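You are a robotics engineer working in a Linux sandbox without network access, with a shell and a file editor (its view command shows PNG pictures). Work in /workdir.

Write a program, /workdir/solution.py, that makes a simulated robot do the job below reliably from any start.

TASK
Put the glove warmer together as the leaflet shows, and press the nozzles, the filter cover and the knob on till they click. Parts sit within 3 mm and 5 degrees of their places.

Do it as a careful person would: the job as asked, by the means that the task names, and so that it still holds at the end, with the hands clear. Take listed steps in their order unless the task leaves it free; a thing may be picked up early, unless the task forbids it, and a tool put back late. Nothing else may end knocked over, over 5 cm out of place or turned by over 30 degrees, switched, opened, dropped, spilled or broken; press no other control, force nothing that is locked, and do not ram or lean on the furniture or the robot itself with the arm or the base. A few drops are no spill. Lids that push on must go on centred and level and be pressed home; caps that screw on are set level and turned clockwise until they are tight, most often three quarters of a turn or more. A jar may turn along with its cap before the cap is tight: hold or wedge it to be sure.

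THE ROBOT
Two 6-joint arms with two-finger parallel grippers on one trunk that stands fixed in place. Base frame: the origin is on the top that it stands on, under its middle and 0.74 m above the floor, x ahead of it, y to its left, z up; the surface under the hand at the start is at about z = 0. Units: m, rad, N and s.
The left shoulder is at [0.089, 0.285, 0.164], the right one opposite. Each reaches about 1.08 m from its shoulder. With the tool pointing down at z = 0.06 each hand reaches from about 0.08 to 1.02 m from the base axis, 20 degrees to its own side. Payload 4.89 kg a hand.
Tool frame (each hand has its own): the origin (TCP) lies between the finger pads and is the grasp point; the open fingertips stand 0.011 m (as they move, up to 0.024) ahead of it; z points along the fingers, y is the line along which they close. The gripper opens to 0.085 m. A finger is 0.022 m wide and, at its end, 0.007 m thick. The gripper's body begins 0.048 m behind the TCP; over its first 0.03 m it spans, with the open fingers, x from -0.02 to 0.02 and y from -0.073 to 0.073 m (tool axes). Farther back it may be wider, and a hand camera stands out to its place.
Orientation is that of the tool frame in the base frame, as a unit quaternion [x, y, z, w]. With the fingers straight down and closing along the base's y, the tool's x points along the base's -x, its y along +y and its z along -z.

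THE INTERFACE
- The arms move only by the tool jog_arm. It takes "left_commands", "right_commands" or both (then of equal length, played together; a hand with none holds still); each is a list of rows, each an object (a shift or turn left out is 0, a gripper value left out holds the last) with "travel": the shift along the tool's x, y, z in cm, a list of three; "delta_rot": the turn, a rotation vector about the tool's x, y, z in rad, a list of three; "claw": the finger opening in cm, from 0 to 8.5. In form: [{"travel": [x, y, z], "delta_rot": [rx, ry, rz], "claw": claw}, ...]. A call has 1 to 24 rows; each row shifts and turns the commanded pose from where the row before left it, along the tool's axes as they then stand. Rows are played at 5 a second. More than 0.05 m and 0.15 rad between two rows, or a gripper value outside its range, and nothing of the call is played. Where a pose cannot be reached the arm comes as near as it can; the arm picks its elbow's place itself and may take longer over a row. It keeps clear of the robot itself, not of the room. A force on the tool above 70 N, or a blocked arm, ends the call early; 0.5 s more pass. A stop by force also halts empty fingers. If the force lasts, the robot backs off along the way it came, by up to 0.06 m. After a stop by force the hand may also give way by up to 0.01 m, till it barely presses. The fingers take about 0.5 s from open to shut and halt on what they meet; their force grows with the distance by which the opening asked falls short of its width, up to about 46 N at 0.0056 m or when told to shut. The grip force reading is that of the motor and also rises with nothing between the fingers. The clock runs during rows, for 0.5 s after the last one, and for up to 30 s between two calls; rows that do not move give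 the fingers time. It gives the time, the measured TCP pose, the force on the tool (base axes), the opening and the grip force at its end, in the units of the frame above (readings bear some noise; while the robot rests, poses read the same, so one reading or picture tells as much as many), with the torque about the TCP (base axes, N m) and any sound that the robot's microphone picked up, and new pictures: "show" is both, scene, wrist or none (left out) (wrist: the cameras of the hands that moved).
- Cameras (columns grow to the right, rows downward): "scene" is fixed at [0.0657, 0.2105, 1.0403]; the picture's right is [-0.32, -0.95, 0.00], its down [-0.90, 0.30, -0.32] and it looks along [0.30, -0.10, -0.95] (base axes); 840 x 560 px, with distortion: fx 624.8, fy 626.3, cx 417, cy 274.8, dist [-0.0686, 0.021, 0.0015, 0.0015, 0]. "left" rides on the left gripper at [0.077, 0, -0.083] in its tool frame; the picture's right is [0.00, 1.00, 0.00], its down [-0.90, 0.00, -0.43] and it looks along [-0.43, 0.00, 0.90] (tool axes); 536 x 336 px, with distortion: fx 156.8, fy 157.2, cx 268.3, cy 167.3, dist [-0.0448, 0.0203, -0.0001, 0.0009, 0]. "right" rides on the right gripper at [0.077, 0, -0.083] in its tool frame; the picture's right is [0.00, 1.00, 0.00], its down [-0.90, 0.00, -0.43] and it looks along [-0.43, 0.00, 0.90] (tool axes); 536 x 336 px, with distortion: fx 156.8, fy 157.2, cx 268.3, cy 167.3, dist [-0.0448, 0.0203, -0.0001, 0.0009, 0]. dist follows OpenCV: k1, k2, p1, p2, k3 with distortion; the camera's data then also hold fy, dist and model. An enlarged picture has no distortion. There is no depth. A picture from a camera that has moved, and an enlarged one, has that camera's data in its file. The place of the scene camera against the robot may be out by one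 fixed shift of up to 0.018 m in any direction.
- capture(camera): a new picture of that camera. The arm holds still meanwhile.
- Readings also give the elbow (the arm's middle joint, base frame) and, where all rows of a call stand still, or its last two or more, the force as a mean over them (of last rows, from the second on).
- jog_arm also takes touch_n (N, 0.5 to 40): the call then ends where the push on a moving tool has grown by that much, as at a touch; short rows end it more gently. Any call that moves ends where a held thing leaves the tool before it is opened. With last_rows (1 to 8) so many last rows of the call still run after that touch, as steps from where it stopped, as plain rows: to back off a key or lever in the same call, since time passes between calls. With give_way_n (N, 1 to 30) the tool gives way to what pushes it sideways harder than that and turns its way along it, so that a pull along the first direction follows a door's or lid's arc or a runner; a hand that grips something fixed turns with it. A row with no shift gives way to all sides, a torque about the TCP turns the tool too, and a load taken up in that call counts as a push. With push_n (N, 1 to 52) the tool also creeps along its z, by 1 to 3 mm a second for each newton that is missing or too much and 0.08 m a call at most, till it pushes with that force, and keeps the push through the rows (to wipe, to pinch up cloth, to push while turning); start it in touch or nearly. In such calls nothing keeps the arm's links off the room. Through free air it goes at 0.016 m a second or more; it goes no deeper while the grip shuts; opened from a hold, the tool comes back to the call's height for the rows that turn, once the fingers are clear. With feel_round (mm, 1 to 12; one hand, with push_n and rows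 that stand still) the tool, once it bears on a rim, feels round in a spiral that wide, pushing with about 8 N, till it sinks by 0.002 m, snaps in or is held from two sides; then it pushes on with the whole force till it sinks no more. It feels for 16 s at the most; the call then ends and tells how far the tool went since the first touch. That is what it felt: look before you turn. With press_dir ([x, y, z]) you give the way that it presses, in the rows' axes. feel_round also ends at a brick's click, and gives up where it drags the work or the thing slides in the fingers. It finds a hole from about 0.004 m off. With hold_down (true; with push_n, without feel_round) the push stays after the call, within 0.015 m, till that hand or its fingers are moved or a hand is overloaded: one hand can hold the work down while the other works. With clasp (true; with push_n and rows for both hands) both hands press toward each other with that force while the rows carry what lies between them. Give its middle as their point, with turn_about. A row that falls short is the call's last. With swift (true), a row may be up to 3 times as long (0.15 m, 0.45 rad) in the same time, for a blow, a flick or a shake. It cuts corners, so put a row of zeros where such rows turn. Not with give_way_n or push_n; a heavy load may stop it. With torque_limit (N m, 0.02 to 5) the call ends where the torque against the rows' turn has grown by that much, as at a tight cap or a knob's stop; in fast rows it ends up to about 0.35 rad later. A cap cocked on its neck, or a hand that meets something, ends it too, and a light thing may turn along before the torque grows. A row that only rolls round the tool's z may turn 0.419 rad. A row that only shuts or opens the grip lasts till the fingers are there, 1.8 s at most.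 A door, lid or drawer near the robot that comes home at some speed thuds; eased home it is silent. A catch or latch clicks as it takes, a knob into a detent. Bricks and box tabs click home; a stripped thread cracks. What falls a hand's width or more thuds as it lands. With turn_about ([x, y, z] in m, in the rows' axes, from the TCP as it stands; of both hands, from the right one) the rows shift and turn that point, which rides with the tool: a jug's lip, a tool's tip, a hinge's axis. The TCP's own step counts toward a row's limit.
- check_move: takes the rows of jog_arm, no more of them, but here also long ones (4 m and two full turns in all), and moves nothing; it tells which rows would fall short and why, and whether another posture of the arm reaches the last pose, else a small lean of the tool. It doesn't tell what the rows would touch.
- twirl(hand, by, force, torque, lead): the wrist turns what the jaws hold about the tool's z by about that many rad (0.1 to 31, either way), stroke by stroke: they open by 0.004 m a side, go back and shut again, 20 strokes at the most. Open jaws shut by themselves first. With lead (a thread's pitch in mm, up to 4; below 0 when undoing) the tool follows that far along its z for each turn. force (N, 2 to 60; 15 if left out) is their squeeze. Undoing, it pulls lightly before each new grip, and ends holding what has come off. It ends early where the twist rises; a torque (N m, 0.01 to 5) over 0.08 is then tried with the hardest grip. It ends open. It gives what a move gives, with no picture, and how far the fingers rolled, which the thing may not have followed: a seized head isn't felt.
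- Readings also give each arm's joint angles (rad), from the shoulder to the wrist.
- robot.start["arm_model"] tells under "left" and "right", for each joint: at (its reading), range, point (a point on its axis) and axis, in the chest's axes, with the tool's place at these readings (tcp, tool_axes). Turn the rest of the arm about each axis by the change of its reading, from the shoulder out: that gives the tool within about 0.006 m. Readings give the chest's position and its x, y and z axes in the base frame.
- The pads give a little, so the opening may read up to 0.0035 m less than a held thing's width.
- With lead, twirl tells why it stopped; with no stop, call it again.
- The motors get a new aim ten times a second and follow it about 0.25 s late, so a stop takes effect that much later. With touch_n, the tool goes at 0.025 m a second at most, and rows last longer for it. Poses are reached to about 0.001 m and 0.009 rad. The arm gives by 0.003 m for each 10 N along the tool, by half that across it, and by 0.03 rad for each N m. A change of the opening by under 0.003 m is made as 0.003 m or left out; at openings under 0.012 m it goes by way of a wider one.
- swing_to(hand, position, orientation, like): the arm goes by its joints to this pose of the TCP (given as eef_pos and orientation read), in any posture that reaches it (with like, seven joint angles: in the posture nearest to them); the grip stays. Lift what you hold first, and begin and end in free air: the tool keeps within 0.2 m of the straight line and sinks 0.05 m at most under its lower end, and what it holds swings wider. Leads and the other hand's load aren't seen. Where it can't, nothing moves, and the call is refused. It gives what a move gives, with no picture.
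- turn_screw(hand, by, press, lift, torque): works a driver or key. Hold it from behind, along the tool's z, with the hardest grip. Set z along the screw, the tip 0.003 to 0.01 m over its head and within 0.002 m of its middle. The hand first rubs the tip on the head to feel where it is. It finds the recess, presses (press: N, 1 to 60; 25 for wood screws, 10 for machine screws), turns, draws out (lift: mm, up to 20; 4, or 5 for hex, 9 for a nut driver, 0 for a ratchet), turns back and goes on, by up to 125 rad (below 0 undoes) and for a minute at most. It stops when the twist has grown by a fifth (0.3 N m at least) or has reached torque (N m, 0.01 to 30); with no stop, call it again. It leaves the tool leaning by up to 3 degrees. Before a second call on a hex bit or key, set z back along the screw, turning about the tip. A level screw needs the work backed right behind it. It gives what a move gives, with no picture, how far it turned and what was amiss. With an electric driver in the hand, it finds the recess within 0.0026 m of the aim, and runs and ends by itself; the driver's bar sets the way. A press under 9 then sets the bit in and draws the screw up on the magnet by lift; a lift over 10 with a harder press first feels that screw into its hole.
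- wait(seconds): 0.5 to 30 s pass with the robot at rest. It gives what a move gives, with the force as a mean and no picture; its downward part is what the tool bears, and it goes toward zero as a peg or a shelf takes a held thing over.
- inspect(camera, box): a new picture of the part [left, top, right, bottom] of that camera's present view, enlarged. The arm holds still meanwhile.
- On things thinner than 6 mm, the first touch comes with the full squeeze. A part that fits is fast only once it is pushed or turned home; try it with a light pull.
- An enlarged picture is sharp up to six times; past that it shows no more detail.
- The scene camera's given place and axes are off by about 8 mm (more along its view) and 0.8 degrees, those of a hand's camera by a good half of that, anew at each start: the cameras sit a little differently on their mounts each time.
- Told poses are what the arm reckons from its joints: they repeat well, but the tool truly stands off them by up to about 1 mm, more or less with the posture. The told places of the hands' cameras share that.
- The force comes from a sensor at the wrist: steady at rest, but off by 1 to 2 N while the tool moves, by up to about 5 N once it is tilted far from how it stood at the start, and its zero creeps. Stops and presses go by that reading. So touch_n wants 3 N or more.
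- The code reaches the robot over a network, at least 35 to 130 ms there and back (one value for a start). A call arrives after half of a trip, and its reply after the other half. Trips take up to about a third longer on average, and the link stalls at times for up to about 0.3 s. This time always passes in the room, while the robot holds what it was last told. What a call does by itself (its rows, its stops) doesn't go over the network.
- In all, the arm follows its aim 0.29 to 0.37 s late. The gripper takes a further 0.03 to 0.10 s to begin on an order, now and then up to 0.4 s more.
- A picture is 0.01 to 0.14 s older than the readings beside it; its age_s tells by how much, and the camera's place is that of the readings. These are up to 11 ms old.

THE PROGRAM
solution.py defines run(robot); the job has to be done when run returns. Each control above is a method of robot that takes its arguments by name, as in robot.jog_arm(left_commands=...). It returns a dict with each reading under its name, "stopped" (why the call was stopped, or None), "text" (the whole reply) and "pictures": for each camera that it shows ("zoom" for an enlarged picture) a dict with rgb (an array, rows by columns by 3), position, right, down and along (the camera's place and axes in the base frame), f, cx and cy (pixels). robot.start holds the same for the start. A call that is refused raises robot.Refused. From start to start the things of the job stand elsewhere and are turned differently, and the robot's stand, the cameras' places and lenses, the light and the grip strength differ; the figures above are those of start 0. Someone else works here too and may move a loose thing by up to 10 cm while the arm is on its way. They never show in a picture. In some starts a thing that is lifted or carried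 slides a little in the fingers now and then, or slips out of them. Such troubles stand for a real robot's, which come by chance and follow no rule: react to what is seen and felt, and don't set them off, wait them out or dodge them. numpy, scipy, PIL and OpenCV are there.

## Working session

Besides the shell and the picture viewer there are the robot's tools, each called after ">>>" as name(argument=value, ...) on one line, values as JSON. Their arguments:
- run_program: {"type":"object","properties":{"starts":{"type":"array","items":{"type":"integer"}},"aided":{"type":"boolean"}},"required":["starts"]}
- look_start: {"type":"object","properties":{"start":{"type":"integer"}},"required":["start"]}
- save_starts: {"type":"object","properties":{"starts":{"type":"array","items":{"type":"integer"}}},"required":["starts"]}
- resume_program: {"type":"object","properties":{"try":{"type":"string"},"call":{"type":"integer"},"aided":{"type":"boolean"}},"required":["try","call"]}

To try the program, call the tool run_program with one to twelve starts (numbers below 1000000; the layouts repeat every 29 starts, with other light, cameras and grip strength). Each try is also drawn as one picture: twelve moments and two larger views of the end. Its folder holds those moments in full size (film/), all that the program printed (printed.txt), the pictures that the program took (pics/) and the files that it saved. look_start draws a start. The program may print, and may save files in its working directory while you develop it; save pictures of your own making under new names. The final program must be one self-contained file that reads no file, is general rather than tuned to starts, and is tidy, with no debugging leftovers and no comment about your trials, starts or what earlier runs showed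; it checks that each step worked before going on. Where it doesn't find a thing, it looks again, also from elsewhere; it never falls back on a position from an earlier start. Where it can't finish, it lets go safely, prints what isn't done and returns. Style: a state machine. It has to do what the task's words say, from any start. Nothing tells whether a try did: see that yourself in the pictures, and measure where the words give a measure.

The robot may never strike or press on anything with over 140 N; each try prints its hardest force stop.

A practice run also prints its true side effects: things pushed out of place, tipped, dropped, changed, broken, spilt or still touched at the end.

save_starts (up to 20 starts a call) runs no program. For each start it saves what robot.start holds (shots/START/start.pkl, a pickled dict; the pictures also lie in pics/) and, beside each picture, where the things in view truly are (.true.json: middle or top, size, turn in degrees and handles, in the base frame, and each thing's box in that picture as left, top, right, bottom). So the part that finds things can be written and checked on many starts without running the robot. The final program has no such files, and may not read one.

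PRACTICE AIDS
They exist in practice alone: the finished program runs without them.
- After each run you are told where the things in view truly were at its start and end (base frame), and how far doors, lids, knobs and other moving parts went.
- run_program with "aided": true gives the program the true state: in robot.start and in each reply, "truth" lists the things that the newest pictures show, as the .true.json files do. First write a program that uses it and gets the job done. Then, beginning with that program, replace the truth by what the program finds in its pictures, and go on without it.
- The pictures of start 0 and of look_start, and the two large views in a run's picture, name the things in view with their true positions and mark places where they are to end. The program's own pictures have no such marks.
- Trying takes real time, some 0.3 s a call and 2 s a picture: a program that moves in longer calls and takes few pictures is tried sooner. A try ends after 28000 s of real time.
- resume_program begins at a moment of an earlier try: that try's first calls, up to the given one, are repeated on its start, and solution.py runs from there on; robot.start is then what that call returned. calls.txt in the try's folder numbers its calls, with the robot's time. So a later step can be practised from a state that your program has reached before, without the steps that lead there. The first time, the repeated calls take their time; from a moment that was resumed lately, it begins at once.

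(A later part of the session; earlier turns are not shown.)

```bash
cd /workdir && cat src/p1_model.py
```

```text
"""Assembles the glove warmer in the leaflet's order, guided by the hand cameras and the wrist force."""
from collections import Counter, namedtuple
from dataclasses import dataclass, field
from enum import Enum, auto

import cv2
import numpy as np
from scipy.ndimage import gaussian_filter1d
from scipy.sparse.csgraph import dijkstra
from scipy.spatial.transform import Rotation

# ---------------------------------------------------------------------------------------------
# Geometry
# ---------------------------------------------------------------------------------------------
EX, EY, EZ = np.eye(3)


def vec(*values):
    return np.array(values, float)


def norm(v):
    return np.linalg.norm(v, axis=-1)


def unit(v):
    return v / np.maximum(norm(v), 1e-12)[..., None]


def turn(rotvec):
    return Rotation.from_rotvec(rotvec).as_matrix()


def rotvec_of(matrix):
    return Rotation.from_matrix(matrix).as_rotvec()


def heading_of(v):
    return np.arctan2(v[1], v[0])


def wrap(angle):
    return (angle + np.pi) % (2 * np.pi) - np.pi


def pose(position=(0, 0, 0), rotation=np.eye(3)):
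    matrix = np.eye(4)
    matrix[:3, :3], matrix[:3, 3] = rotation, position
    return matrix


def flat_pose(x, y, z=0.0, heading=0.0):
    return pose((x, y, z), turn(heading * EZ))


def inverse(frame):
    return pose(-frame[:3, :3].T @ frame[:3, 3], frame[:3, :3].T)


def shifted(frame, by):
    return pose(frame[:3, 3] + by, frame[:3, :3])


def gap_between(a, b):
    """The distance and the angle between two frames."""
    return norm((b - a)[:3, 3]), norm(rotvec_of(a[:3, :3].T @ b[:3, :3]))


def blend(a, b, share):
    return pose((a + share * (b - a))[:3, 3], a[:3, :3] @ turn(share * rotvec_of(a[:3, :3].T @ b[:3, :3])))


def apply(frame, points):
    return points @ frame[:3, :3].T + frame[:3, 3]


def swing_between(a, b):
    """The smallest rotation that takes the direction a to the direction b."""
    axis = np.cross(a, b)
    return turn(unit(axis) * np.arctan2(norm(axis), a @ b))


def tool_axes(heading, lean=0.0):
    """Tool pointing down with its camera toward `heading`, the fingers leaning that way by `lean`."""
    side = vec(np.cos(heading), np.sin(heading), 0)
    x, z = np.cos(lean) * side + np.sin(lean) * EZ, np.sin(lean) * side - np.cos(lean) * EZ
    return np.column_stack([x, np.cross(z, x), z])


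def circle(count):
    angles = np.arange(count) * 2 * np.pi / count
    return np.column_stack([np.cos(angles), np.sin(angles), np.zeros(count)])


# ---------------------------------------------------------------------------------------------
# The product: sizes in m. A part's frame lies in the middle of its foot, with z along its axis.
# The base's frame lies under its middle, with x along the row of sockets toward the timer.
# ---------------------------------------------------------------------------------------------
BASE_HALF = (0.150, 0.076)
DECK = 0.055
SOCKETS = [(x, 0.041) for x in (-0.111, -0.037, 0.037, 0.111)]
SOCKET_COLOURS = ("teal", "orange", "orange", "teal")
SOCKET_OUTER, SOCKET_INNER, SOCKET_TOP, SOCKET_CHAMFER = 0.0215, 0.0164, 0.079, 0.002
WELL, WELL_INNER, WELL_OUTER, WELL_TOP = (-0.0995, -0.0355), 0.025, 0.028, 0.067
SHAFT, SHAFT_RADIUS, SHAFT_TOP = (0.108, -0.036), 0.003, 0.068
FRAME, FRAME_HALF, FRAME_TOP = (0.008, -0.037), (0.054, 0.029), 0.060
TRAY_HALF, TRAY_CORNER = (0.050, 0.025), 0.005
NECK, NECK_RADIUS, BORE = 0.014, 0.0126, 0.0102
COVER_RINGS, COVER_RING_WIDTH = (0.005, 0.011, 0.017, 0.023), 0.0024
CUP_FLOOR, CUP_TOP, CUP_RADIUS = 0.006, 0.022, 0.023  # the tube holder

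# reach: how far above the part's foot the lowest corner of a fingertip lies in the usual grip.
Kind = namedtuple("Kind", "name colour radius height reach")
FILTER = Kind("air filter", "yellow", 0.023, 0.028, 0.015)
COVER = Kind("filter cover", "white", 0.028, 0.020, 0.004)
KNOB = Kind("timer knob", "red", 0.016, 0.020, 0.004)
TRAY = Kind("drip tray", "blue", 0.025, 0.020, 0.008)
LONG_TUBE = Kind("long tube", "white", 0.0159, 0.154, 0.112)
SHORT_TUBE = Kind("short tube", "white", 0.0159, 0.099, 0.057)
ORANGE_NOZZLE = Kind("orange nozzle", "orange", 0.019, 0.060, 0.010)
TEAL_NOZZLE = Kind("teal nozzle", "teal", 0.019, 0.048, 0.006)
TUBES = (LONG_TUBE, SHORT_TUBE)
NOZZLES = (ORANGE_NOZZLE, TEAL_NOZZLE)
# The upper ends of the round parts, as (radius, depth under the top).
DOME = ((0.019, 0.020), (0.0132, 0.0054), (0.007, 0.0013), (0.001, 0))
CROWNS = {FILTER: ((0.0228, 0),), COVER: ((0.028, 0.0013), (0.0274, 0)), KNOB: ((0.0158, 0.0016), (0.0151, 0)),
          ORANGE_NOZZLE: DOME, TEAL_NOZZLE: DOME}

# Heights of the part's foot. seat: when it is home; mouth: where it begins to enter;
# proud: the most that it stands over its seat once it has entered.
Step = namedtuple("Step", "kind spot seat mouth proud clicks")
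STEPS = (
    Step(FILTER, WELL, DECK, WELL_TOP, 0.005, False),
    Step(COVER, WELL, WELL_TOP + 0.002, DECK + FILTER.height, 0.006, True),
    Step(KNOB, SHAFT, DECK + 0.002, SHAFT_TOP, 0.005, True),
    Step(TRAY, FRAME, DECK, FRAME_TOP, 0.0025, False),
    *(Step(LONG_TUBE, SOCKETS[i], DECK, SOCKET_TOP, 0.006, False) for i in (2, 1)),
    *(Step(SHORT_TUBE, SOCKETS[i], DECK, SOCKET_TOP, 0.006, False) for i in (3, 0)),
    *(Step(nozzle, SOCKETS[i], DECK + tube.height - NECK, DECK + tube.height, 0.0115, True)
      for nozzle, tube, sockets in zip(NOZZLES, TUBES, ((1, 2), (0, 3))) for i in sockets),
)

LEAFLET_HALF_WIDTH, LEAFLET_DEPTH, LEAFLET_HEIGHT, LEAFLET_LEAN = 0.21, 0.193, 0.265, np.radians(28)

# ---------------------------------------------------------------------------------------------
# The robot. The right arm is the mirror image of the left one.
# ---------------------------------------------------------------------------------------------
HANDS = ("left", "right")
OTHER = {"left": "right", "right": "left"}
MIRROR = {"left": vec(1, 1, 1), "right": vec(1, -1, 1)}
SHOULDER = vec(0.06, 0.42, 0.164)
UPPER_ARM, FOREARM, WRIST_OFFSET, WRIST_LINK, HAND_LENGTH = 0.425, 0.392, 0.134, 0.1, 0.242
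SHOULDER_BULGE = 0.082  # radius of the housing at the root of the upper arm
JOINT_LOW = vec(-2.9, -0.85, 0.25, -1.1, 0.35, -3.0)
JOINT_HIGH = vec(2.9, 1.9, 2.66, 4.7, 2.79, 3.0)
FULL_OPENING, PAD_HALF_WIDTH = 0.085, 0.011
CAMERA_IN_TOOL = pose((0.0771, 0, -0.0832), vec((0, -0.9034, -0.4288), (1, 0, 0), (0, -0.4288, 0.9034)))


def forward(hand, joints):
    """Tool poses and the arm's key points for joint angles of shape (n, 6)."""
    q = np.atleast_2d(joints).T[..., None]
    out = np.cos(q[0]) * EX - np.sin(q[0]) * EY
    across = np.cross(EZ, out)

    def link(angle):
        return np.sin(angle) * out + np.cos(angle) * EZ

    pitch = q[1] + q[2] - q[3] + np.pi / 2
    elbow = SHOULDER + UPPER_ARM * link(q[1])
    wrist = elbow + FOREARM * link(q[1] + q[2])
    centre = wrist - WRIST_OFFSET * across + WRIST_LINK * link(pitch)
    z = np.sin(q[4]) * link(pitch + np.pi / 2) - np.cos(q[4]) * across
    x = np.sin(q[5]) * np.cross(z, link(pitch)) - np.cos(q[5]) * link(pitch)
    m = MIRROR[hand]
    tools = np.tile(np.eye(4), (len(z), 1, 1))
    tools[:, :3] = np.stack([x * m, np.cross(z * m, x * m), z * m, (centre + HAND_LENGTH * z) * m], -1)
    return tools, (across * m, elbow * m, wrist * m, centre * m)


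def backward(hand, tools):
    """Joint angles (n, 6) for tool poses, and which of them lie within the joints' ranges."""
    tools = np.asarray(tools).reshape(-1, 4, 4)
    x, z, tcp = (tools[:, :3, column] * MIRROR[hand] for column in (0, 2, 3))
    centre = tcp - HAND_LENGTH * z - SHOULDER
    radius = norm(centre[:, :2])
    swing = np.arctan2(centre[:, 1], centre[:, 0]) + np.arcsin(np.minimum(WRIST_OFFSET / radius, 1))
    out = np.cos(swing)[:, None] * EX + np.sin(swing)[:, None] * EY
    pitch = np.arctan2((z * out).sum(1), z[:, 2]) % (2 * np.pi) - np.pi / 2
    link = np.sin(pitch)[:, None] * out + np.cos(pitch)[:, None] * EZ
    wrist = centre - WRIST_LINK * link
    far, high = (wrist * out).sum(1), wrist[:, 2]
    bend = (far ** 2 + high ** 2 - UPPER_ARM ** 2 - FOREARM ** 2) / (2 * UPPER_ARM * FOREARM)
    elbow = np.arccos(np.clip(bend, -1, 1))
    lift = np.arctan2(far, high) - np.arctan2(FOREARM * np.sin(elbow), UPPER_ARM + FOREARM * np.cos(elbow))
    joints = np.column_stack([
        -swing, lift, elbow, lift + elbow + np.pi / 2 - pitch,
        np.arccos(np.clip(-(z * np.cross(EZ, out)).sum(1), -1, 1)),
        np.arctan2((x * np.cross(z, link)).sum(1), -(x * link).sum(1))])
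    return joints, (radius > WRIST_OFFSET + 0.02) & ((joints > JOINT_LOW) & (joints < JOINT_HIGH)).all(1)


def fingertip(opening):
    """How far the fingertips stand ahead of the TCP."""
    return np.sqrt(0.0575 ** 2 - (opening / 2 - 0.0055) ** 2) - 0.033


PAD_BALLS = 12


def hand_balls(opening):
    """Balls (x, y, z, radius) that fill the hand, in the tool frame; those of the pads come first."""
    half, tip = opening / 2, fingertip(opening)
    balls = [(x * wide, side * (half + radius), tip - back, radius)
             for wide, back, radius in ((0.0075, 0.0035, 0.0035), (0.004, 0.015, 0.0075), (0.004, 0.029, 0.0075))
             for x in (-1, 1) for side in (-1, 1)]
    for side in (-1, 1):
        balls += [(0, side * (half + 0.016), tip - 0.049, 0.016), (0, side * 0.018, -0.069, 0.021),
                  (0, side * (0.043 + 0.15 * opening), -0.058, 0.018),
                  (0, side * (0.040 + 0.15 * opening), -0.078, 0.016)]
    balls += [(0, 0, z, 0.040) for z in (-0.118, -0.15, -0.18, -0.21)]
    balls += [(-0.044, 0, -0.092, 0.017), (-0.044, 0, -0.11, 0.017), (0.081, 0, -0.094, 0.024)]
    return np.array(balls)


def part_balls(kind):
    """Balls that fill a part, in its own frame."""
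    if kind is TRAY:
        return np.array([(x, y, 0.01, 0.012) for x in np.linspace(-0.04, 0.04, 5) for y in (-0.015, 0.015)])
    if kind.height < 2 * kind.radius:
        r = kind.height / 2
        return np.array([(x, y, r, r) for x, y, _ in circle(8) * (kind.radius - r)])
    count = int(kind.height / kind.radius) + 1
    return np.array([(0, 0, z, kind.radius) for z in np.linspace(kind.radius, kind.height - kind.radius, count)])


def arm_rods(hand, joints):
    """The arm's links as rods (start, end, radius), from the foot to the wrist."""
    tools, (across, elbow, wrist, centre) = forward(hand, joints)
    shoulder = np.broadcast_to(SHOULDER * MIRROR[hand], across.shape)
    z = tools[:, :3, 2]
    return tools, [
        (shoulder - 0.12 * EZ, shoulder + 0.02 * EZ, 0.068),
        (shoulder - 0.038 * across, shoulder - 0.158 * across, 0.061),
        (shoulder - 0.138 * across, elbow - 0.138 * across, 0.05),
        (elbow - 0.01 * across, elbow - 0.15 * across, 0.058),
        (elbow - 0.007 * across, wrist - 0.007 * across, 0.042),
        (wrist + 0.013 * across, wrist - WRIST_OFFSET * across, 0.042),
        (wrist - WRIST_OFFSET * across, centre, 0.042),
        (centre - 0.025 * z, centre + 0.03 * z, 0.042)]
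```

```bash
cd /workdir && cat src/p2_plan.py src/p3_motion.py
```

```text
# ---------------------------------------------------------------------------------------------
# What stands in the room, and how much room an arm has in it
# ---------------------------------------------------------------------------------------------
# A box with the half sizes `half` about `frame`, or a cylinder along its z if `round`.
Solid = namedtuple("Solid", "frame half round margin")
Grip = namedtuple("Grip", "opening load", defaults=(None,))  # load: balls of a held part, tool frame
MAST = Solid(flat_pose(-0.015, 0, 0.5), vec(0.035, 0.035, 0.5), True, 0.03)
MAST_FOOT = Solid(flat_pose(-0.015, 0, 0.05), vec(0.06, 0.06, 0.05), True, 0.015)
FIXTURES = [MAST, MAST_FOOT]
SELF_MARGIN, ARMS_MARGIN = 0.022, 0.04


@dataclass(eq=False)
class Part:
    kind: Kind
    frame: np.ndarray
    step: Step = None  # the step whose place it has taken
    clicked: bool = False

    @property
    def foot(self):
        return self.frame[:3, 3]

    @property
    def axis(self):
        return self.frame[:3, 2]

    @property
    def middle(self):
        return self.foot + self.axis * self.kind.height / 2

    @property
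    def upright(self):
        return self.axis[2] > 0.9

    def solid(self):
        half = TRAY_HALF if self.kind is TRAY else (self.kind.radius, self.kind.radius)
        return Solid(pose(self.middle, self.frame[:3, :3]), vec(*half, self.kind.height / 2),
                     self.kind is not TRAY, 0.003)


def block(frame, spot, half, bottom, top, is_round=False, margin=0.001):
    return Solid(frame @ flat_pose(*spot, (bottom + top) / 2), vec(*half, (top - bottom) / 2), is_round, margin)


@dataclass
class World:
    base: np.ndarray = None
    leaflet: np.ndarray = None  # the middle of the sheet's lower edge, with y pointing behind the sheet
    cups: list = field(default_factory=list)  # the places of the tube holder's cups
    parts: list = field(default_factory=list)
    lost: list = field(default_factory=list)  # where missing parts were last seen at rest

    def place_of(self, step):
        return self.base @ flat_pose(*step.spot, step.seat)

    def part_at(self, step):
        return next((part for part in self.parts if part.step is step), None)

    def loose(self, kind=None):
        return [part for part in self.parts if not part.step and kind in (None, part.kind)]

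    def missing(self):
        """The kinds of the parts whose whereabouts aren't known, once for each part."""
        kinds = [step.kind for step in STEPS]
        for part in self.parts:
            kinds.remove(part.kind)
        return kinds

    def has_room(self, part):
        return all(distance_to_solid(solid, part.middle) > 0.002 for solid in self.solids())

    def add(self, part):
        self.parts.append(part)
        self.lost = [other for other in self.lost if other.kind in self.missing()]
        if part.kind in TUBES and part.upright:
            self.cups.append(part.foot[:2])

    def move_base(self, base):
        """Puts the base, and the parts that sit on it, in a new place."""
        for part in self.parts:
            if part.step:
                part.frame = base @ inverse(self.base) @ part.frame
        self.base = base

    def part_solids(self, without=()):
        return [part.solid() for part in self.parts if part not in without]

    def socket_solids(self):
        return [block(self.base, spot, (SOCKET_OUTER,) * 2, DECK, SOCKET_TOP, True) for spot in SOCKETS]

    def leaflet_solid(self):
        sheet = self.leaflet @ pose(rotation=turn(-LEAFLET_LEAN * EX))
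        return block(sheet, (0, 0.08), (LEAFLET_HALF_WIDTH, 0.08), 0, LEAFLET_HEIGHT / np.cos(LEAFLET_LEAN), margin=0.006)

    def solids(self, without=()):
        found = FIXTURES + self.part_solids(without)
        found += [block(flat_pose(*cup), (0, 0), (0.036, 0.036), 0, CUP_FLOOR) for cup in self.cups]
        found += [block(flat_pose(*cup), (0, 0), (CUP_RADIUS,) * 2, 0, CUP_TOP, True) for cup in self.cups]
        if self.base is not None:
            found += [block(self.base, (0, 0), BASE_HALF, 0, DECK), block(self.base, FRAME, FRAME_HALF, DECK, FRAME_TOP),
                      block(self.base, WELL, (WELL_OUTER,) * 2, DECK, WELL_TOP, True),
                      block(self.base, SHAFT, (SHAFT_RADIUS,) * 2, DECK, SHAFT_TOP, True), *self.socket_solids()]
        if self.leaflet is not None:
            found.append(self.leaflet_solid())
        return found

    def obstacles(self, without=()):
        """All that an arm has to keep clear of: a lost part may still be about where it was."""
        return self.solids(without) + [part.solid()._replace(margin=0.014) for part in self.lost]


def arm_solids(hand, joints):
    """Cylinders that cover an arm up to its wrist."""
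    return [Solid(pose((start[0] + end[0]) / 2, swing_between(EZ, unit(end[0] - start[0]))),
                  vec(radius, radius, norm(end[0] - start[0]) / 2 + radius / 2), True, 0.012)
            for start, end, radius in arm_rods(hand, joints)[1]]


def distance_to_solid(solid, points):
    local = np.abs((points - solid.frame[:3, 3]) @ solid.frame[:3, :3])
    if solid.round:
        beyond = np.stack([norm(local[..., :2]), local[..., 2]], -1) - solid.half[1:]
    else:
        beyond = local - solid.half
    return norm(np.maximum(beyond, 0)) + np.minimum(beyond.max(-1), 0) - solid.margin


def distance_to_rod(rod, points):
    start, end, radius = rod
    along, offset = (end - start)[:, None], points - start[:, None]
    share = np.clip((offset * along).sum(-1) / (along ** 2).sum(-1), 0, 1)
    return norm(offset - share[..., None] * along) - radius


def placed_balls(tools, balls):
    return balls[:, :3] @ tools[:, :3, :3].transpose(0, 2, 1) + tools[:, None, :3, 3], balls[:, 3]


def grip_balls(grip):
    return hand_balls(grip.opening) if grip.load is None else np.vstack([hand_balls(grip.opening), grip.load])


def lowest_point(tool, grip):
    centres, radii = placed_balls(tool[None], grip_balls(grip))
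    return (centres[0, :, 2] - radii).min()


def rod_balls(rods):
    counts = [int(norm(end[0] - start[0]) / (0.6 * radius)) + 2 for start, end, radius in rods]
    centres = [np.linspace(start, end, n, axis=1) for (start, end, _), n in zip(rods, counts)]
    return np.concatenate(centres, 1), np.repeat([rod[2] for rod in rods], counts)


class Space:
    """The room as one arm finds it, with the other arm at rest."""

    def __init__(self, hand, solids, other_joints=None, floor=0.0):
        """Things that aren't among the solids may reach up to `floor`."""
        self.hand, self.solids, self.floor, self.other_rods = hand, solids, floor, []
        if other_joints is not None:
            tools, self.other_rods = arm_rods(OTHER[hand], other_joints)
            tcp, z = tools[:, :3, 3], tools[:, :3, 2]
            self.other_rods.append((tcp - 0.04 * z, tcp - 0.12 * z, 0.09))

    def clearance(self, joints, grip):
        """The least free distance at each posture."""
        tools, rods = arm_rods(self.hand, joints)
        hand, hand_radii = placed_balls(tools, grip_balls(grip))
        links, link_radii = rod_balls(rods[1:])
        wrist, wrist_radii = rod_balls(rods[6:])
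        points, radii = np.concatenate([hand, links], 1), np.r_[hand_radii, link_radii]
        is_pad = np.arange(len(radii)) < PAD_BALLS
        free = points[..., 2] - 0.001
        for solid in self.solids:
            free = np.minimum(free, distance_to_solid(solid, points))
        for rod in self.other_rods:
            free = np.minimum(free, distance_to_rod(rod, points) - ARMS_MARGIN)
        free = (free - radii - 0.003 * ~is_pad).min(1)
        for solid in self.solids[len(FIXTURES):]:
            free = np.minimum(free, distance_to_solid(solid, rods[2][0]) - SHOULDER_BULGE)
        wide_berth = hand_radii + 0.01 * is_pad[:len(hand_radii)] + SELF_MARGIN
        for rod in rods[:3] + rods[4:5]:
            free = np.minimum(free, (distance_to_rod(rod, hand) - wide_berth).min(1))
        free = np.minimum(free, (distance_to_rod(rods[2], wrist) - wrist_radii).min(1) - SELF_MARGIN)
        return np.minimum(free, (hand[..., 2] - hand_radii).min(1) - self.floor)

    def room_at(self, tools, grip):
        """Joint angles and clearance for tool poses; the clearance is -1 where they are out of reach."""
        joints, valid = backward(self.hand, tools)
        free = np.full(len(joints), -1.0)
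        if valid.any():
            free[valid] = self.clearance(joints[valid], grip)
        return joints, free

    def route(self, start, goal, grip):
        """The postures that lead from `start` to `goal` by a short, clear way, or None."""
        ends = np.array([start, goal])
        at_ends = self.clearance(ends, grip)
        for wanted, count in ((0.015, 40), (0.012, 160), (0.005, 240)):
            def clear(postures):
                from_ends = np.abs(postures[:, None] - ends).max(2)
                needed = np.minimum(wanted, (at_ends - 0.002 + 2 * wanted * from_ends).min(1))
                return self.clearance(postures, grip) > needed

            stops = self._stops(ends, count)
            nodes = np.vstack([ends, stops[clear(stops)]])
            tcp = forward(self.hand, nodes)[0][:, :3, 3]
            costs = norm(tcp[:, None] - tcp) + 0.15 * norm(nodes[:, None] - nodes) + 0.02
            passed = set()
            for _ in range(500):
                before, path = dijkstra(costs, indices=1, return_predecessors=True)[1], [0]
                while before[path[-1]] >= 0:
                    path.append(before[path[-1]])
                if path[-1] != 1:
                    break
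                for leg in (leg for leg in zip(path, path[1:]) if leg not in passed):
                    if not clear(interpolate(self.hand, nodes[list(leg)], 0.012, 0.06)).all():
                        costs[leg] = costs[leg[::-1]] = 0
                        break
                    passed.add(leg)
                else:
                    return nodes[path]
        return None

    def _stops(self, ends, count):
        """Postures to pass through: above both ends, and scattered over the way between them."""
        tools = forward(self.hand, ends)[0]
        outward = unit((tools[:, :3, 3] - SHOULDER * MIRROR[self.hand]) * vec(1, 1, 0))
        stops = [shifted(tool, rise * EZ + out * away) for tool, away in zip(tools, outward)
                 for rise, out in ((0.025, 0), (0.05, 0), (0.09, 0), (0.14, 0), (0.2, 0), (0.28, 0), (0.1, 0.06), (0.2, 0.1))]
        rng = np.random.default_rng(count)
        for shares in rng.uniform(size=(count, 2, 1)):
            tool, turned = forward(self.hand, ends[0] + shares * (ends[1] - ends[0]))[0]
            place = tool[:3, 3] + rng.uniform(0, 0.25) * (rng.uniform(-0.5, 0.5, 3) + EZ)
            stops.append(pose(place, tool_axes(heading_of(turned[:3, 0]), rng.uniform(-0.1, 0.5))))
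        joints, valid = backward(self.hand, stops)
        return joints[valid]


def interpolate(hand, corners, stride, twist):
    """Postures along straight lines in joint space, no more than about `stride` m and `twist` rad apart."""
    way = [corners[:1]]
    for start, end in zip(corners[:-1], corners[1:]):
        tools = forward(hand, np.linspace(start, end, 9))[0]
        length = 8 * norm(np.diff(tools[:, :3, 3], axis=0)).max()
        angle = 8 * norm(rotvec_of(tools[:-1, :3, :3].transpose(0, 2, 1) @ tools[1:, :3, :3])).max()
        count = max(length / stride, angle / twist, np.abs(end - start).max() / (1.5 * twist))
        if count > 1e-3:
            way.append(np.linspace(start, end, int(count) + 2)[1:])
    return np.concatenate(way)


# ---------------------------------------------------------------------------------------------
# Moving the arms
# ---------------------------------------------------------------------------------------------
class Trouble(Exception):
    """A step did not go as planned; the state machine decides what to try next."""


class NoWay(Trouble):
    """The arm hasn't moved, for want of a clear way."""


class Arms:
    """The robot's controls in terms of poses in the base frame."""

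    def __init__(self, robot):
        self.robot, self.readings = robot, robot.start
        self.aim = {hand: self.tool(hand) for hand in HANDS}
        self.clicked = False

    def tool(self, hand):
        return pose(self.readings[f"{hand}_eef_pos"], Rotation.from_quat(self.readings[f"{hand}_orientation"]).as_matrix())

    def joints(self, hand):
        return np.delete(self.readings[f"{hand}_joint angles"], 2)

    def opening(self, hand):
        return self.readings[f"{hand}_finger_gap"]

    def force(self, hand):
        return vec(*self.readings.get(f"{hand}_mean force", self.readings[f"{hand}_force"]))

    def note(self, reply):
        self.readings = reply
        self.clicked |= any(sound in str(reply.get("heard")) for sound in ("snap", "click"))
        return reply["stopped"] or ("the arm fell short" if "out of reach" in reply["text"] else None)

    def rows_to(self, hand, tools):
        steps = [inverse(a) @ b for a, b in zip([self.aim[hand], *tools[:-1]], tools)]
        return [{"travel": (100 * step[:3, 3]).tolist(), "delta_rot": rotvec_of(step[:3, :3]).tolist()} for step in steps]

    def follow(self, hand, tools, opening=None, **options):
        """Plays one row for each pose; returns why the arm was stopped, or None."""
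        for first in range(0, len(tools), 24):
            chunk = tools[first:first + 24]
            rows = self.rows_to(hand, chunk)
            if opening is not None:
                rows[0]["claw"] = 100 * opening
            stopped = self.note(self.robot.jog_arm(**{f"{hand}_commands": rows}, **options))
            # Each move ends a little off by chance, so only half of a small miss is put down to the arm's sag.
            near = np.all(np.less(gap_between(chunk[-1], self.tool(hand)), (0.004, 0.03)))
            self.aim[hand] = blend(chunk[-1], self.tool(hand), 0.5 if near and not stopped else 1)
            if stopped:
                return stopped
        return None

    def line(self, hand, goal, stride=0.03, rest=1, **options):
        """Moves the tool along a straight line, then rests for some rows."""
        start = self.aim[hand]
        distance, angle = gap_between(start, goal)
        count = int(max(distance / stride, angle / 0.1)) + 1
        tools = [blend(start, goal, share) for share in np.arange(1, count + 1) / count]
        return self.follow(hand, tools + [goal] * rest, **options)

    def settle(self, hand, goal):
        """Takes out what a move has fallen short of its goal."""
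        for _ in range(3):
            if np.any(np.greater(gap_between(goal, self.tool(hand)), (0.0008, 0.007))):
                self.line(hand, goal, rest=2)

    def travel(self, hand, corners):
        way = interpolate(hand, corners, 0.04, 0.135)
        tools = list(forward(hand, way)[0])
        return self.follow(hand, tools[1:] + tools[-1:])

    def set_opening(self, hand, opening):
        return self.follow(hand, [self.aim[hand]] * 2, opening)

    def swing(self, hand, joints):
        """Goes to a posture by the joints, which also turns a wrist over."""
        tool = forward(hand, joints)[0][0]
        self.note(self.robot.swing_to(hand=hand, position=tool[:3, 3].tolist(), like=np.insert(joints, 2, 0).tolist(),
                                      orientation=Rotation.from_matrix(tool[:3, :3]).as_quat().tolist()))
        self.aim[hand] = self.tool(hand)

    def rest(self):
        self.note(self.robot.wait(seconds=0.5))
```

```bash
cd /workdir && cat src/p4_vision.py
```

```text
# ---------------------------------------------------------------------------------------------
# What things look like
# ---------------------------------------------------------------------------------------------
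# Colours as (log red/green, log blue/green), in light that gives the table the first tone of wood.
PALETTE = {
    "wood": [(0.32, -0.53), (0.27, -0.44), (0.42, -0.70)],
    "grey": [(0.03, -0.12)],
    "yellow": [(0.14, -0.95), (0.22, -1.5)],
    "orange": [(0.62, -0.75), (0.75, -1.25), (1.0, -1.0)],
    "sheen": [(0.5, -0.47), (0.33, -0.27), (0.21, -0.15)],
    "red": [(0.55, -0.2), (1.2, -0.3)],
    "teal": [(-0.5, -0.12), (-1.0, -0.12)],
    "blue": [(-0.25, 0.25), (-0.5, 0.55)],
}
# pieces: convex point sets with their colours. marks: points on edges in faces that look along +z,
# each with the direction that leads from the bright side to the dark one. Below `sunk` it is hidden.
Shape = namedtuple("Shape", "pieces marks sunk", defaults=(-1,))
NO_MARKS = np.zeros((0, 2, 3))


def lathe(profile, spot=(0, 0)):
    return np.vstack([circle(48) * radius + (*spot, z) for radius, z in profile])


def box_corners(xs, ys, zs):
    return vec(*((x, y, z) for x in xs for y in ys for z in zs))


def hull_of(solid):
    x, y, z = solid.half + solid.margin
    return apply(solid.frame, lathe([(x, -z), (x, z)]) if solid.round else box_corners((-x, x), (-y, y), (-z, z)))


def ring_marks(radius, z, outward, spot=(0, 0), count=32):
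    return np.stack([circle(count) * radius + (*spot, z), circle(count) * outward], 1)


def base_shape():
    sockets = [(lathe([(SOCKET_OUTER, DECK), (SOCKET_OUTER, SOCKET_TOP)], spot), f"glossy {colour}")
               for spot, colour in zip(SOCKETS, SOCKET_COLOURS)]
    ticks = []
    for angle in np.radians(np.arange(-30, 211, 30)):
        tick = flat_pose(*SHAFT, DECK, angle)
        ticks += [(apply(tick, vec(radius, side * 0.0008, 0)), side * tick[:3, 1])
                  for radius in (0.024, 0.027) for side in (-1, 1)]
        ticks += [(apply(tick, vec(0.0254 + side * 0.0033, 0, 0)), side * tick[:3, 0]) for side in (-1, 1)]
    return Shape(sockets, np.array(ticks))


def part_shape(kind):
    radius, height, marks = kind.radius, kind.height, NO_MARKS
    if kind is TRAY:
        corners = box_corners(*((TRAY_CORNER - half, half - TRAY_CORNER) for half in TRAY_HALF), (0,))
        wall = [(TRAY_CORNER, 0), (TRAY_CORNER, height - 0.001), (TRAY_CORNER - 0.0008, height)]
        pieces = [np.vstack([lathe(wall, corner[:2]) for corner in corners])]
    elif kind in TUBES:
        pieces = [lathe([(radius - 0.001, 0), (radius, 0.001), (radius, height - NECK)]),
                  lathe([(NECK_RADIUS, height - NECK), (NECK_RADIUS, height)])]
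        marks = ring_marks(BORE, height, -1, count=48)
    else:
        pieces = [lathe([(CROWNS[kind][0][0], 0)] + [(r, height - depth) for r, depth in CROWNS[kind]])]
    if kind is COVER:
        marks = np.vstack([ring_marks(ring + side * COVER_RING_WIDTH / 2, height, -side, count=16)
                           for ring in COVER_RINGS for side in (-1, 1)])
    return Shape([(piece, kind.colour) for piece in pieces], marks)


def leaflet_shape():
    top = LEAFLET_HEIGHT * vec(0, np.tan(LEAFLET_LEAN), 1)
    corners = [side * LEAFLET_HALF_WIDTH * EX + share * top for side in (-1, 1) for share in (0, 1)]
    return Shape([(np.array(corners), "white")], NO_MARKS)


def hand_pieces(opening):
    """Convex point sets, in the tool frame, that cover the hand as its camera sees it."""
    half, tip = opening / 2, fingertip(opening)
    pieces = [box_corners((-0.02, 0.02), (-0.073, 0.073), (-0.06, -0.048)),
              box_corners((-0.02, 0.03), (-0.073, 0.073), (-0.09, -0.06))]
    for side in (-1, 1):
        sections = [box_corners((-wide, wide), (side * inner, side * outer), (z,)) for wide, inner, outer, z in (
            (0.011, half, half + 0.008, tip), (0.011, half, half + 0.014, tip - 0.037),
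            (0.015, half, half + 0.028, tip - 0.04), (0.02, 0.006, 0.062 + 0.15 * opening, -0.055))]
        pieces += [np.vstack(pair) for pair in zip(sections, sections[1:])]
    return pieces


BASE_SHAPE, LEAFLET_SHAPE = base_shape(), leaflet_shape()
SHAPES = {step.kind: part_shape(step.kind) for step in STEPS}


# ---------------------------------------------------------------------------------------------
# Pictures
# ---------------------------------------------------------------------------------------------
LENS_GAP = 0.03  # nothing comes nearer to a camera


def told_frame(picture):
    axes = np.column_stack([picture[name] for name in ("right", "down", "along")])
    return pose(picture["position"], Rotation.from_matrix(axes).as_matrix())


@dataclass
class Camera:
    mount: np.ndarray  # its told frame in the tool frame
    lens: dict  # the data of its plain pictures
    correction: np.ndarray = field(default_factory=pose)  # its true frame in the told one
    table: np.ndarray = None  # the table's colour in its pictures

    def box_around(self, tool, points):
        """The part of the plain picture to enlarge so as to see those of the points that are in it."""
        size = vec(*self.lens["rgb"].shape[1::-1])
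        local = apply(inverse(tool @ self.mount @ self.correction), points)
        flat = local[:, :2] / np.maximum(local[:, 2:], 0.005)
        radial = np.minimum((flat ** 2).sum(1, keepdims=True), 3)
        flat *= np.polyval([*self.lens["dist"][1::-1], 1], radial)
        pixels = np.clip(flat * self.lens["f"] + (self.lens["cx"], self.lens["cy"]), 0, size)
        half = size / 2 * np.clip(((np.ptp(pixels, axis=0) + 12) / size).max(), 1 / 6, 1)
        middle = np.clip((pixels.min(0) + pixels.max(0)) / 2, half, size - half)
        return np.r_[middle - half, middle + half].round().astype(int).tolist()


class View:
    """An undistorted picture of a hand camera."""

    def __init__(self, camera, picture, opening, arms=()):
        self.camera, self.told, self.opening, self.arms = camera, told_frame(picture), opening, list(arms)
        self.tool = self.told @ inverse(camera.mount)
        self.rgb = cv2.GaussianBlur(picture["rgb"].astype(np.float32), (0, 0), 0.8)
        self.focal, self.centre = picture["f"], vec(picture["cx"], picture["cy"])
        self.masks = {}
        if camera.table is None:
            tone = np.log(self.rgb + 8)
            wooden = norm(tone[..., ::2] - tone[..., 1:2] - PALETTE["wood"][0]) < 0.22
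            camera.table = np.median(self.rgb[wooden & (self.open_area() > 0)], 0)

    @property
    def frame(self):
        return self.told @ self.camera.correction

    @property
    def eye(self):
        return self.frame[:3, 3]

    def project(self, points):
        """The pixels and depths of points."""
        local = apply(inverse(self.frame), points)
        depth = np.maximum(local[..., 2], 0.005)
        return local[..., :2] / depth[..., None] * self.focal + self.centre, depth

    def sample(self, image, pixels, outside=0.0):
        places = np.clip(pixels, -1e4, 1e4).astype(np.float32).reshape(len(pixels), -1, 2)
        values = cv2.remap(image, places, None, cv2.INTER_LINEAR, borderValue=(outside,) * 3)
        return values.reshape(pixels.shape[:-1] + image.shape[2:])

    def mask(self, colour):
        """How surely each pixel has this colour, from 0 to 1."""
        if not self.masks:
            tone = np.log(self.rgb + 8) - np.log(self.camera.table + 8).astype(np.float32)
            chroma = tone[..., ::2] - tone[..., 1:2] + np.float32(PALETTE["wood"][0])
            away = {name: np.min([norm(chroma - np.float32(tone)) for tone in tones], 0) for name, tones in PALETTE.items()}
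            second = np.sort(list(away.values()), 0)[:2]
            for name, distance in away.items():
                self.masks[name] = np.clip(0.5 + (second.sum(0) - 2 * np.minimum(distance, second[1])
                                                  - np.maximum(distance - second[1], 0)) / 0.16, 0, 1)
            self.masks["white"] = self.masks["grey"] * np.minimum(np.exp(tone[..., 1]) / 1.3, 1)
            for name in ("orange", "red"):
                self.masks[name] = np.minimum(self.masks[name] + 0.7 * self.masks["sheen"], 1)
            for name in SOCKET_COLOURS:  # a highlight washes the colour out, but not to the deck's grey
                self.masks[f"glossy {name}"] = np.maximum(self.masks[name], 0.6 * (1 - self.masks["grey"]))
        return self.masks[colour]

    def open_area(self, screens=()):
        """1 where neither the hand nor any of the solids `screens` covers the picture."""
        area = np.ones(self.rgb.shape[:2], np.float32)
        for points in [apply(self.tool, piece) for piece in hand_pieces(self.opening)] + [*map(hull_of, screens)]:
            local = apply(inverse(self.frame), points)
            ahead, behind = local[local[:, 2] > LENS_GAP, None], local[local[:, 2] <= LENS_GAP]
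            if len(ahead):
                cut = ahead + (behind - ahead) * (ahead[..., 2:] - LENS_GAP) / (ahead - behind)[..., 2:]
                local = np.vstack([ahead[:, 0], cut.reshape(-1, 3)])
                pixels = local[:, :2] / local[:, 2:] * self.focal + self.centre
                cv2.fillConvexPoly(area, cv2.convexHull(pixels.astype(np.int32)), 0)
        return cv2.erode(area, np.ones((7, 7), np.uint8), borderValue=0)


# ---------------------------------------------------------------------------------------------
# Fitting a shape to the edges in pictures
# ---------------------------------------------------------------------------------------------
# support: the share of the edges in sight that were found; sight: the share that was in sight.
Fit = namedtuple("Fit", "frame support sight")
# The edge points in sight, the ways that move them along their normals, and what was found at them.
Edges = namedtuple("Edges", "points ways offsets worth sight")
NEAR_REACH, NEAR_SCALE = 0.0025, 0.0007  # m, and m for each pixel


def outline(view, points, count=72):
    """Points on the outline of a convex point set, the outward normals there, and its polygon."""
    pixels, depth = view.project(points)
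    corners = cv2.convexHull(pixels.astype(np.float32), returnPoints=False)[:, 0]
    following = np.roll(corners, -1)
    sides = pixels[following] - pixels[corners]
    run = np.r_[0, np.cumsum(norm(sides) * (depth[corners] + depth[following]))]
    place = np.interp((np.arange(count) + 0.5) / count * run[-1], run, np.arange(len(run)))
    side, share = place.astype(int), place[:, None] % 1
    normals = unit(sides[side]) @ vec((0, -1), (1, 0))
    return points[corners[side]] * (1 - share) + points[following[side]] * share, normals, pixels[corners]


def expected_edges(view, shape, frame, with_marks):
    """Yields the points, picture normals and inner colour (None for marks) of the shape's edges."""
    outlines = [outline(view, apply(frame, piece)) for piece, _ in shape.pieces]
    for (points, normals, polygon), (_, colour) in zip(outlines, shape.pieces):
        beyond, bare = view.project(points)[0] + 2 * normals, apply(inverse(frame), points)[:, 2] > shape.sunk
        for other in (other.astype(np.float32) for _, _, other in outlines if other is not polygon):
            bare &= [cv2.pointPolygonTest(other, pixel, False) < 0 for pixel in beyond.tolist()]
        yield points[bare], normals[bare], colour
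    if with_marks and len(shape.marks):
        points, across = apply(frame, shape.marks[:, 0]), shape.marks[:, 1] @ frame[:3, :3].T
        along = view.project(points + 1e-4 * np.cross(across, frame[:3, 2]))[0] - view.project(points)[0]
        facing = unit(view.eye - points) @ frame[:3, 2] > 0.3
        yield points[facing], (unit(along) @ vec((0, -1), (1, 0)))[facing], None


def edge_offsets(view, points, normals, colour, reach):
    """How far out along its normal the edge near each point lies (m; nan where there is none), and how much it tells.

    From near by an edge counts even where shade or gloss hides the part's colour, but it tells less.
    """
    pixels, depth = view.project(points)
    scale = depth / view.focal
    span = np.clip(reach / scale, 2.0, 60)
    steps = np.arange(-2 * int(span.max()) - 10, 2 * int(span.max()) + 11) / 2
    lines = pixels[:, None] + steps[:, None] * normals[:, None]
    sideways = normals[:, None, ::-1] * (1, -1)
    profile = sum(view.sample(view.rgb, lines + offset * sideways, np.nan) for offset in (-1, 0, 1)) / 3
    slope = gaussian_filter1d(profile, 1.5, 1, order=1)
    if colour is None:
        strength = -slope.mean(2) / (gaussian_filter1d(profile.mean(2), 3, 1) + 20) * 40
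        coloured = weight = np.ones_like(strength)
    else:
        inside = view.sample(view.mask(colour), lines)
        inner, outer = np.roll(inside, 6, 1), np.roll(inside, -6, 1)
        strength, coloured = norm(slope), (inner - outer) / (inner + 0.3)
        weight = np.maximum(coloured, 0.45 * (1 - inner * outer) * (strength > 2) * (reach < NEAR_REACH) * (scale < NEAR_SCALE)[:, None])
    peak = (strength >= np.roll(strength, 1, 1)) & (strength > np.roll(strength, -1, 1))
    usable = peak & (np.abs(steps) <= span[:, None]) & (weight > 0.15) & (strength > 1)
    merit = np.where(usable, np.sqrt(np.abs(strength)) * weight * (1 - 0.5 * (steps / span[:, None]) ** 2), 0)
    best, rows = np.clip(merit.argmax(1), 1, None), np.arange(len(points))
    before, at, after = (strength[rows, best + offset] for offset in (-1, 0, 1))
    fraction = 0.5 * (before - after) / np.minimum(before - 2 * at + after, -1e-6)
    return np.where(usable.any(1), (steps[best] + fraction / 2) * scale, np.nan), np.where(coloured[rows, best] > 0.15, 1, 0.4)


def measure(view, area, shape, frame, reach):
    found, total = [(np.zeros((0, 3)), np.zeros((0, 3)), np.zeros(0), np.zeros(0))], 0
    for points, normals, colour in expected_edges(view, shape, frame, reach < NEAR_REACH):
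        total += len(points)
        seen = view.sample(area, view.project(points)[0]) > 0.99 if len(points) else []
        if np.any(seen):
            points, normals = points[seen], normals[seen]
            slant = ((view.project(points)[0] - view.centre) / view.focal * normals).sum(1)
            ways = np.column_stack([normals, -slant]) @ view.frame[:3, :3].T
            found.append((points, ways, *edge_offsets(view, points, normals, colour, reach)))
    points, *rest = map(np.concatenate, zip(*found))
    return Edges(points, *rest, len(points) / max(total, 1))


def leverage(edges, pivot):
    """The change of each edge offset for a shift along, and a turn about, each axis of `pivot`."""
    return np.hstack([edges.ways @ pivot[:3, :3], np.cross(edges.points - pivot[:3, 3], edges.ways) @ pivot[:3, :3]])


def fit(views, areas, shape, frame, pivot, slack, reach, camera_slack=(0,) * 6, doubt=0.0):
    """Moves `frame` until the shape's edges meet those in the views, which must lie within `reach`.

    `slack` tells how freely it may shift along and turn about the axes of `pivot`. With `camera_slack`
    the mounting of the views' camera is corrected too. The views may disagree by `doubt`.
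    """
    slack, change = np.r_[slack, camera_slack], np.zeros(12)
    start, camera = inverse(pivot) @ frame, views[0].camera
    mounting = camera.correction
    blur = np.mean([norm(view.eye - frame[:3, 3]) / view.focal for view in views])
    reaches = [r for r in reach * 0.62 ** np.arange(12) if r > 0.0012 + doubt] + [0.0012 + doubt] * 2
    for reach in reaches:
        measures = [measure(view, area, shape, frame, reach) for view, area in zip(views, areas)]
        levers = np.vstack([np.hstack([leverage(edges, pivot), -leverage(edges, view.frame)])
                            for view, edges in zip(views, measures)]) * slack
        offsets, worth = np.hstack([(edges.offsets, edges.worth) for edges in measures])
        levers, found, worth = (values[np.isfinite(offsets)] for values in (levers, offsets, worth))
        sight = max(edges.sight for edges in measures)
        if len(found) < 8:
            return Fit(frame, 0.0, sight)
        step, trust = np.zeros(12), 20 * len(views) / len(offsets) / 0.0002 ** 2
        for tolerance in np.maximum(reach * vec(1, 0.6, 0.4, 0.3), 0.0005 + 1.5 * blur + doubt):
            weighted = levers.T * trust / (1 + ((found - levers @ step) / tolerance) ** 2) ** 2
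            step = np.linalg.solve(weighted @ levers + np.eye(12), weighted @ found - change)
        change += step
        moved = change * slack
        frame = pivot @ pose(moved[:3], turn(moved[3:6])) @ start
        camera.correction = mounting @ pose(moved[6:9], turn(moved[9:]))
    agreeing = np.abs(found - levers @ step) < 0.0005 + 0.6 * blur + doubt
    return Fit(frame, worth[agreeing].sum() / len(offsets), sight)


def refit(view, area, shape, frame, pivot, slack, reach):
    """Fits a shape that is either just where it was thought to be or somewhere within `reach`."""
    return max((fit([view], [area], shape, frame, pivot, slack, r) for r in sorted({0.95 * NEAR_REACH, reach})),
               key=lambda result: result.support)


# ---------------------------------------------------------------------------------------------
# Searching the table
# ---------------------------------------------------------------------------------------------
CELL = 0.004
TABLE_GRID = np.stack(np.meshgrid(np.arange(-0.1, 0.76, CELL), np.arange(-0.66, 0.8, CELL), [0.0], indexing="ij"), -1)[:, :, 0]
# A cue: points of a thing, all at one height, where a colour counts for it, or against it if weight < 0.
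Cue = namedtuple("Cue", "colour weight points")


class TableMap:
    """The colours that a set of views shows in level planes over the table."""

    def __init__(self, views, areas):
        self.views, self.areas, self.planes = views, areas, {}

    def plane(self, colour, z):
        key = colour, round(z, 3)
        if key not in self.planes:
            total, count = 0, 0
            for view, area in zip(self.views, self.areas):
                pixels = view.project(TABLE_GRID + z * EZ)[0]
                seen = view.sample(area, pixels)
                total, count = total + seen * view.sample(view.mask(colour), pixels), count + seen
            self.planes[key] = total / np.maximum(count, 1)
        return self.planes[key]

    def search(self, cues, headings, count, apart, least):
        """The level poses at which the cues match best, with their scores."""
        scores = []
        for heading in headings:
            score = 0
            for cue in cues:
                cells = np.round(cue.points @ turn(heading * EZ).T / CELL).astype(int)[:, :2]
                middle = np.abs(cells).max(0)
                kernel = np.zeros(2 * middle + 1, np.float32)
                np.add.at(kernel, tuple((cells + middle).T), cue.weight / len(cells))
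                score = score + cv2.filter2D(self.plane(cue.colour, cue.points[0, 2]), -1, kernel,
                                             borderType=cv2.BORDER_CONSTANT)
            scores.append(score)
        best, chosen, found = np.max(scores, 0), np.argmax(scores, 0), []
        while len(found) < count and best.max() > least:
            cell = np.unravel_index(best.argmax(), best.shape)
            found.append((flat_pose(*TABLE_GRID[cell], headings[chosen[cell]]), best[cell]))
            best[norm(TABLE_GRID - TABLE_GRID[cell]) < apart] = 0
        return found


def row_of(xs, y, z):
    return box_corners(xs, (y,), (z,))


def base_cues():
    along = np.linspace(-0.14, 0.14, 15)
    rims = [Cue(colour, 0.25, circle(16) * (SOCKET_OUTER - 0.0025) + (*spot, SOCKET_TOP))
            for spot, colour in zip(SOCKETS, SOCKET_COLOURS)]
    return rims + [Cue("grey", 0.4, row_of(along, -0.04, DECK)), Cue("grey", -0.2, row_of(along, 0.11, DECK))]


def leaflet_cues():
    along, slope = np.linspace(-1, 1, 21) * (LEAFLET_HALF_WIDTH - 0.006), np.tan(LEAFLET_LEAN)
    beside = (-LEAFLET_HALF_WIDTH - 0.012, LEAFLET_HALF_WIDTH + 0.012)
    return [Cue("grey", 0.4, row_of(along, 0.008 * slope, 0.008)), Cue("grey", -0.4, row_of(along, -0.008, 0)),
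            Cue("white", 0.3, row_of(along, 0.12 * slope, 0.12)), Cue("white", 0.3, row_of(along, 0.24 * slope, 0.24)),
            Cue("grey", -0.1, row_of(beside, 0.008 * slope, 0.008))]


def part_cues(part):
    """Cuts through a part that rests at the origin, and a ring round the highest one."""
    solid, steps = part.solid(), np.arange(-24, 25) * CELL
    low, high = (extreme(hull_of(solid._replace(margin=0))[:, 2]) for extreme in (min, max))
    cues = []
    for share in (0.3, 0.6, 0.85):
        points = box_corners(steps, steps, (low + share * (high - low),))
        away = distance_to_solid(solid, points) + solid.margin
        cues.append(Cue(part.kind.colour, 1 / 3, points[away < -0.002]))
    return cues + [Cue(part.kind.colour, -0.6, points[np.abs(away - 0.012) < 0.003])]
```

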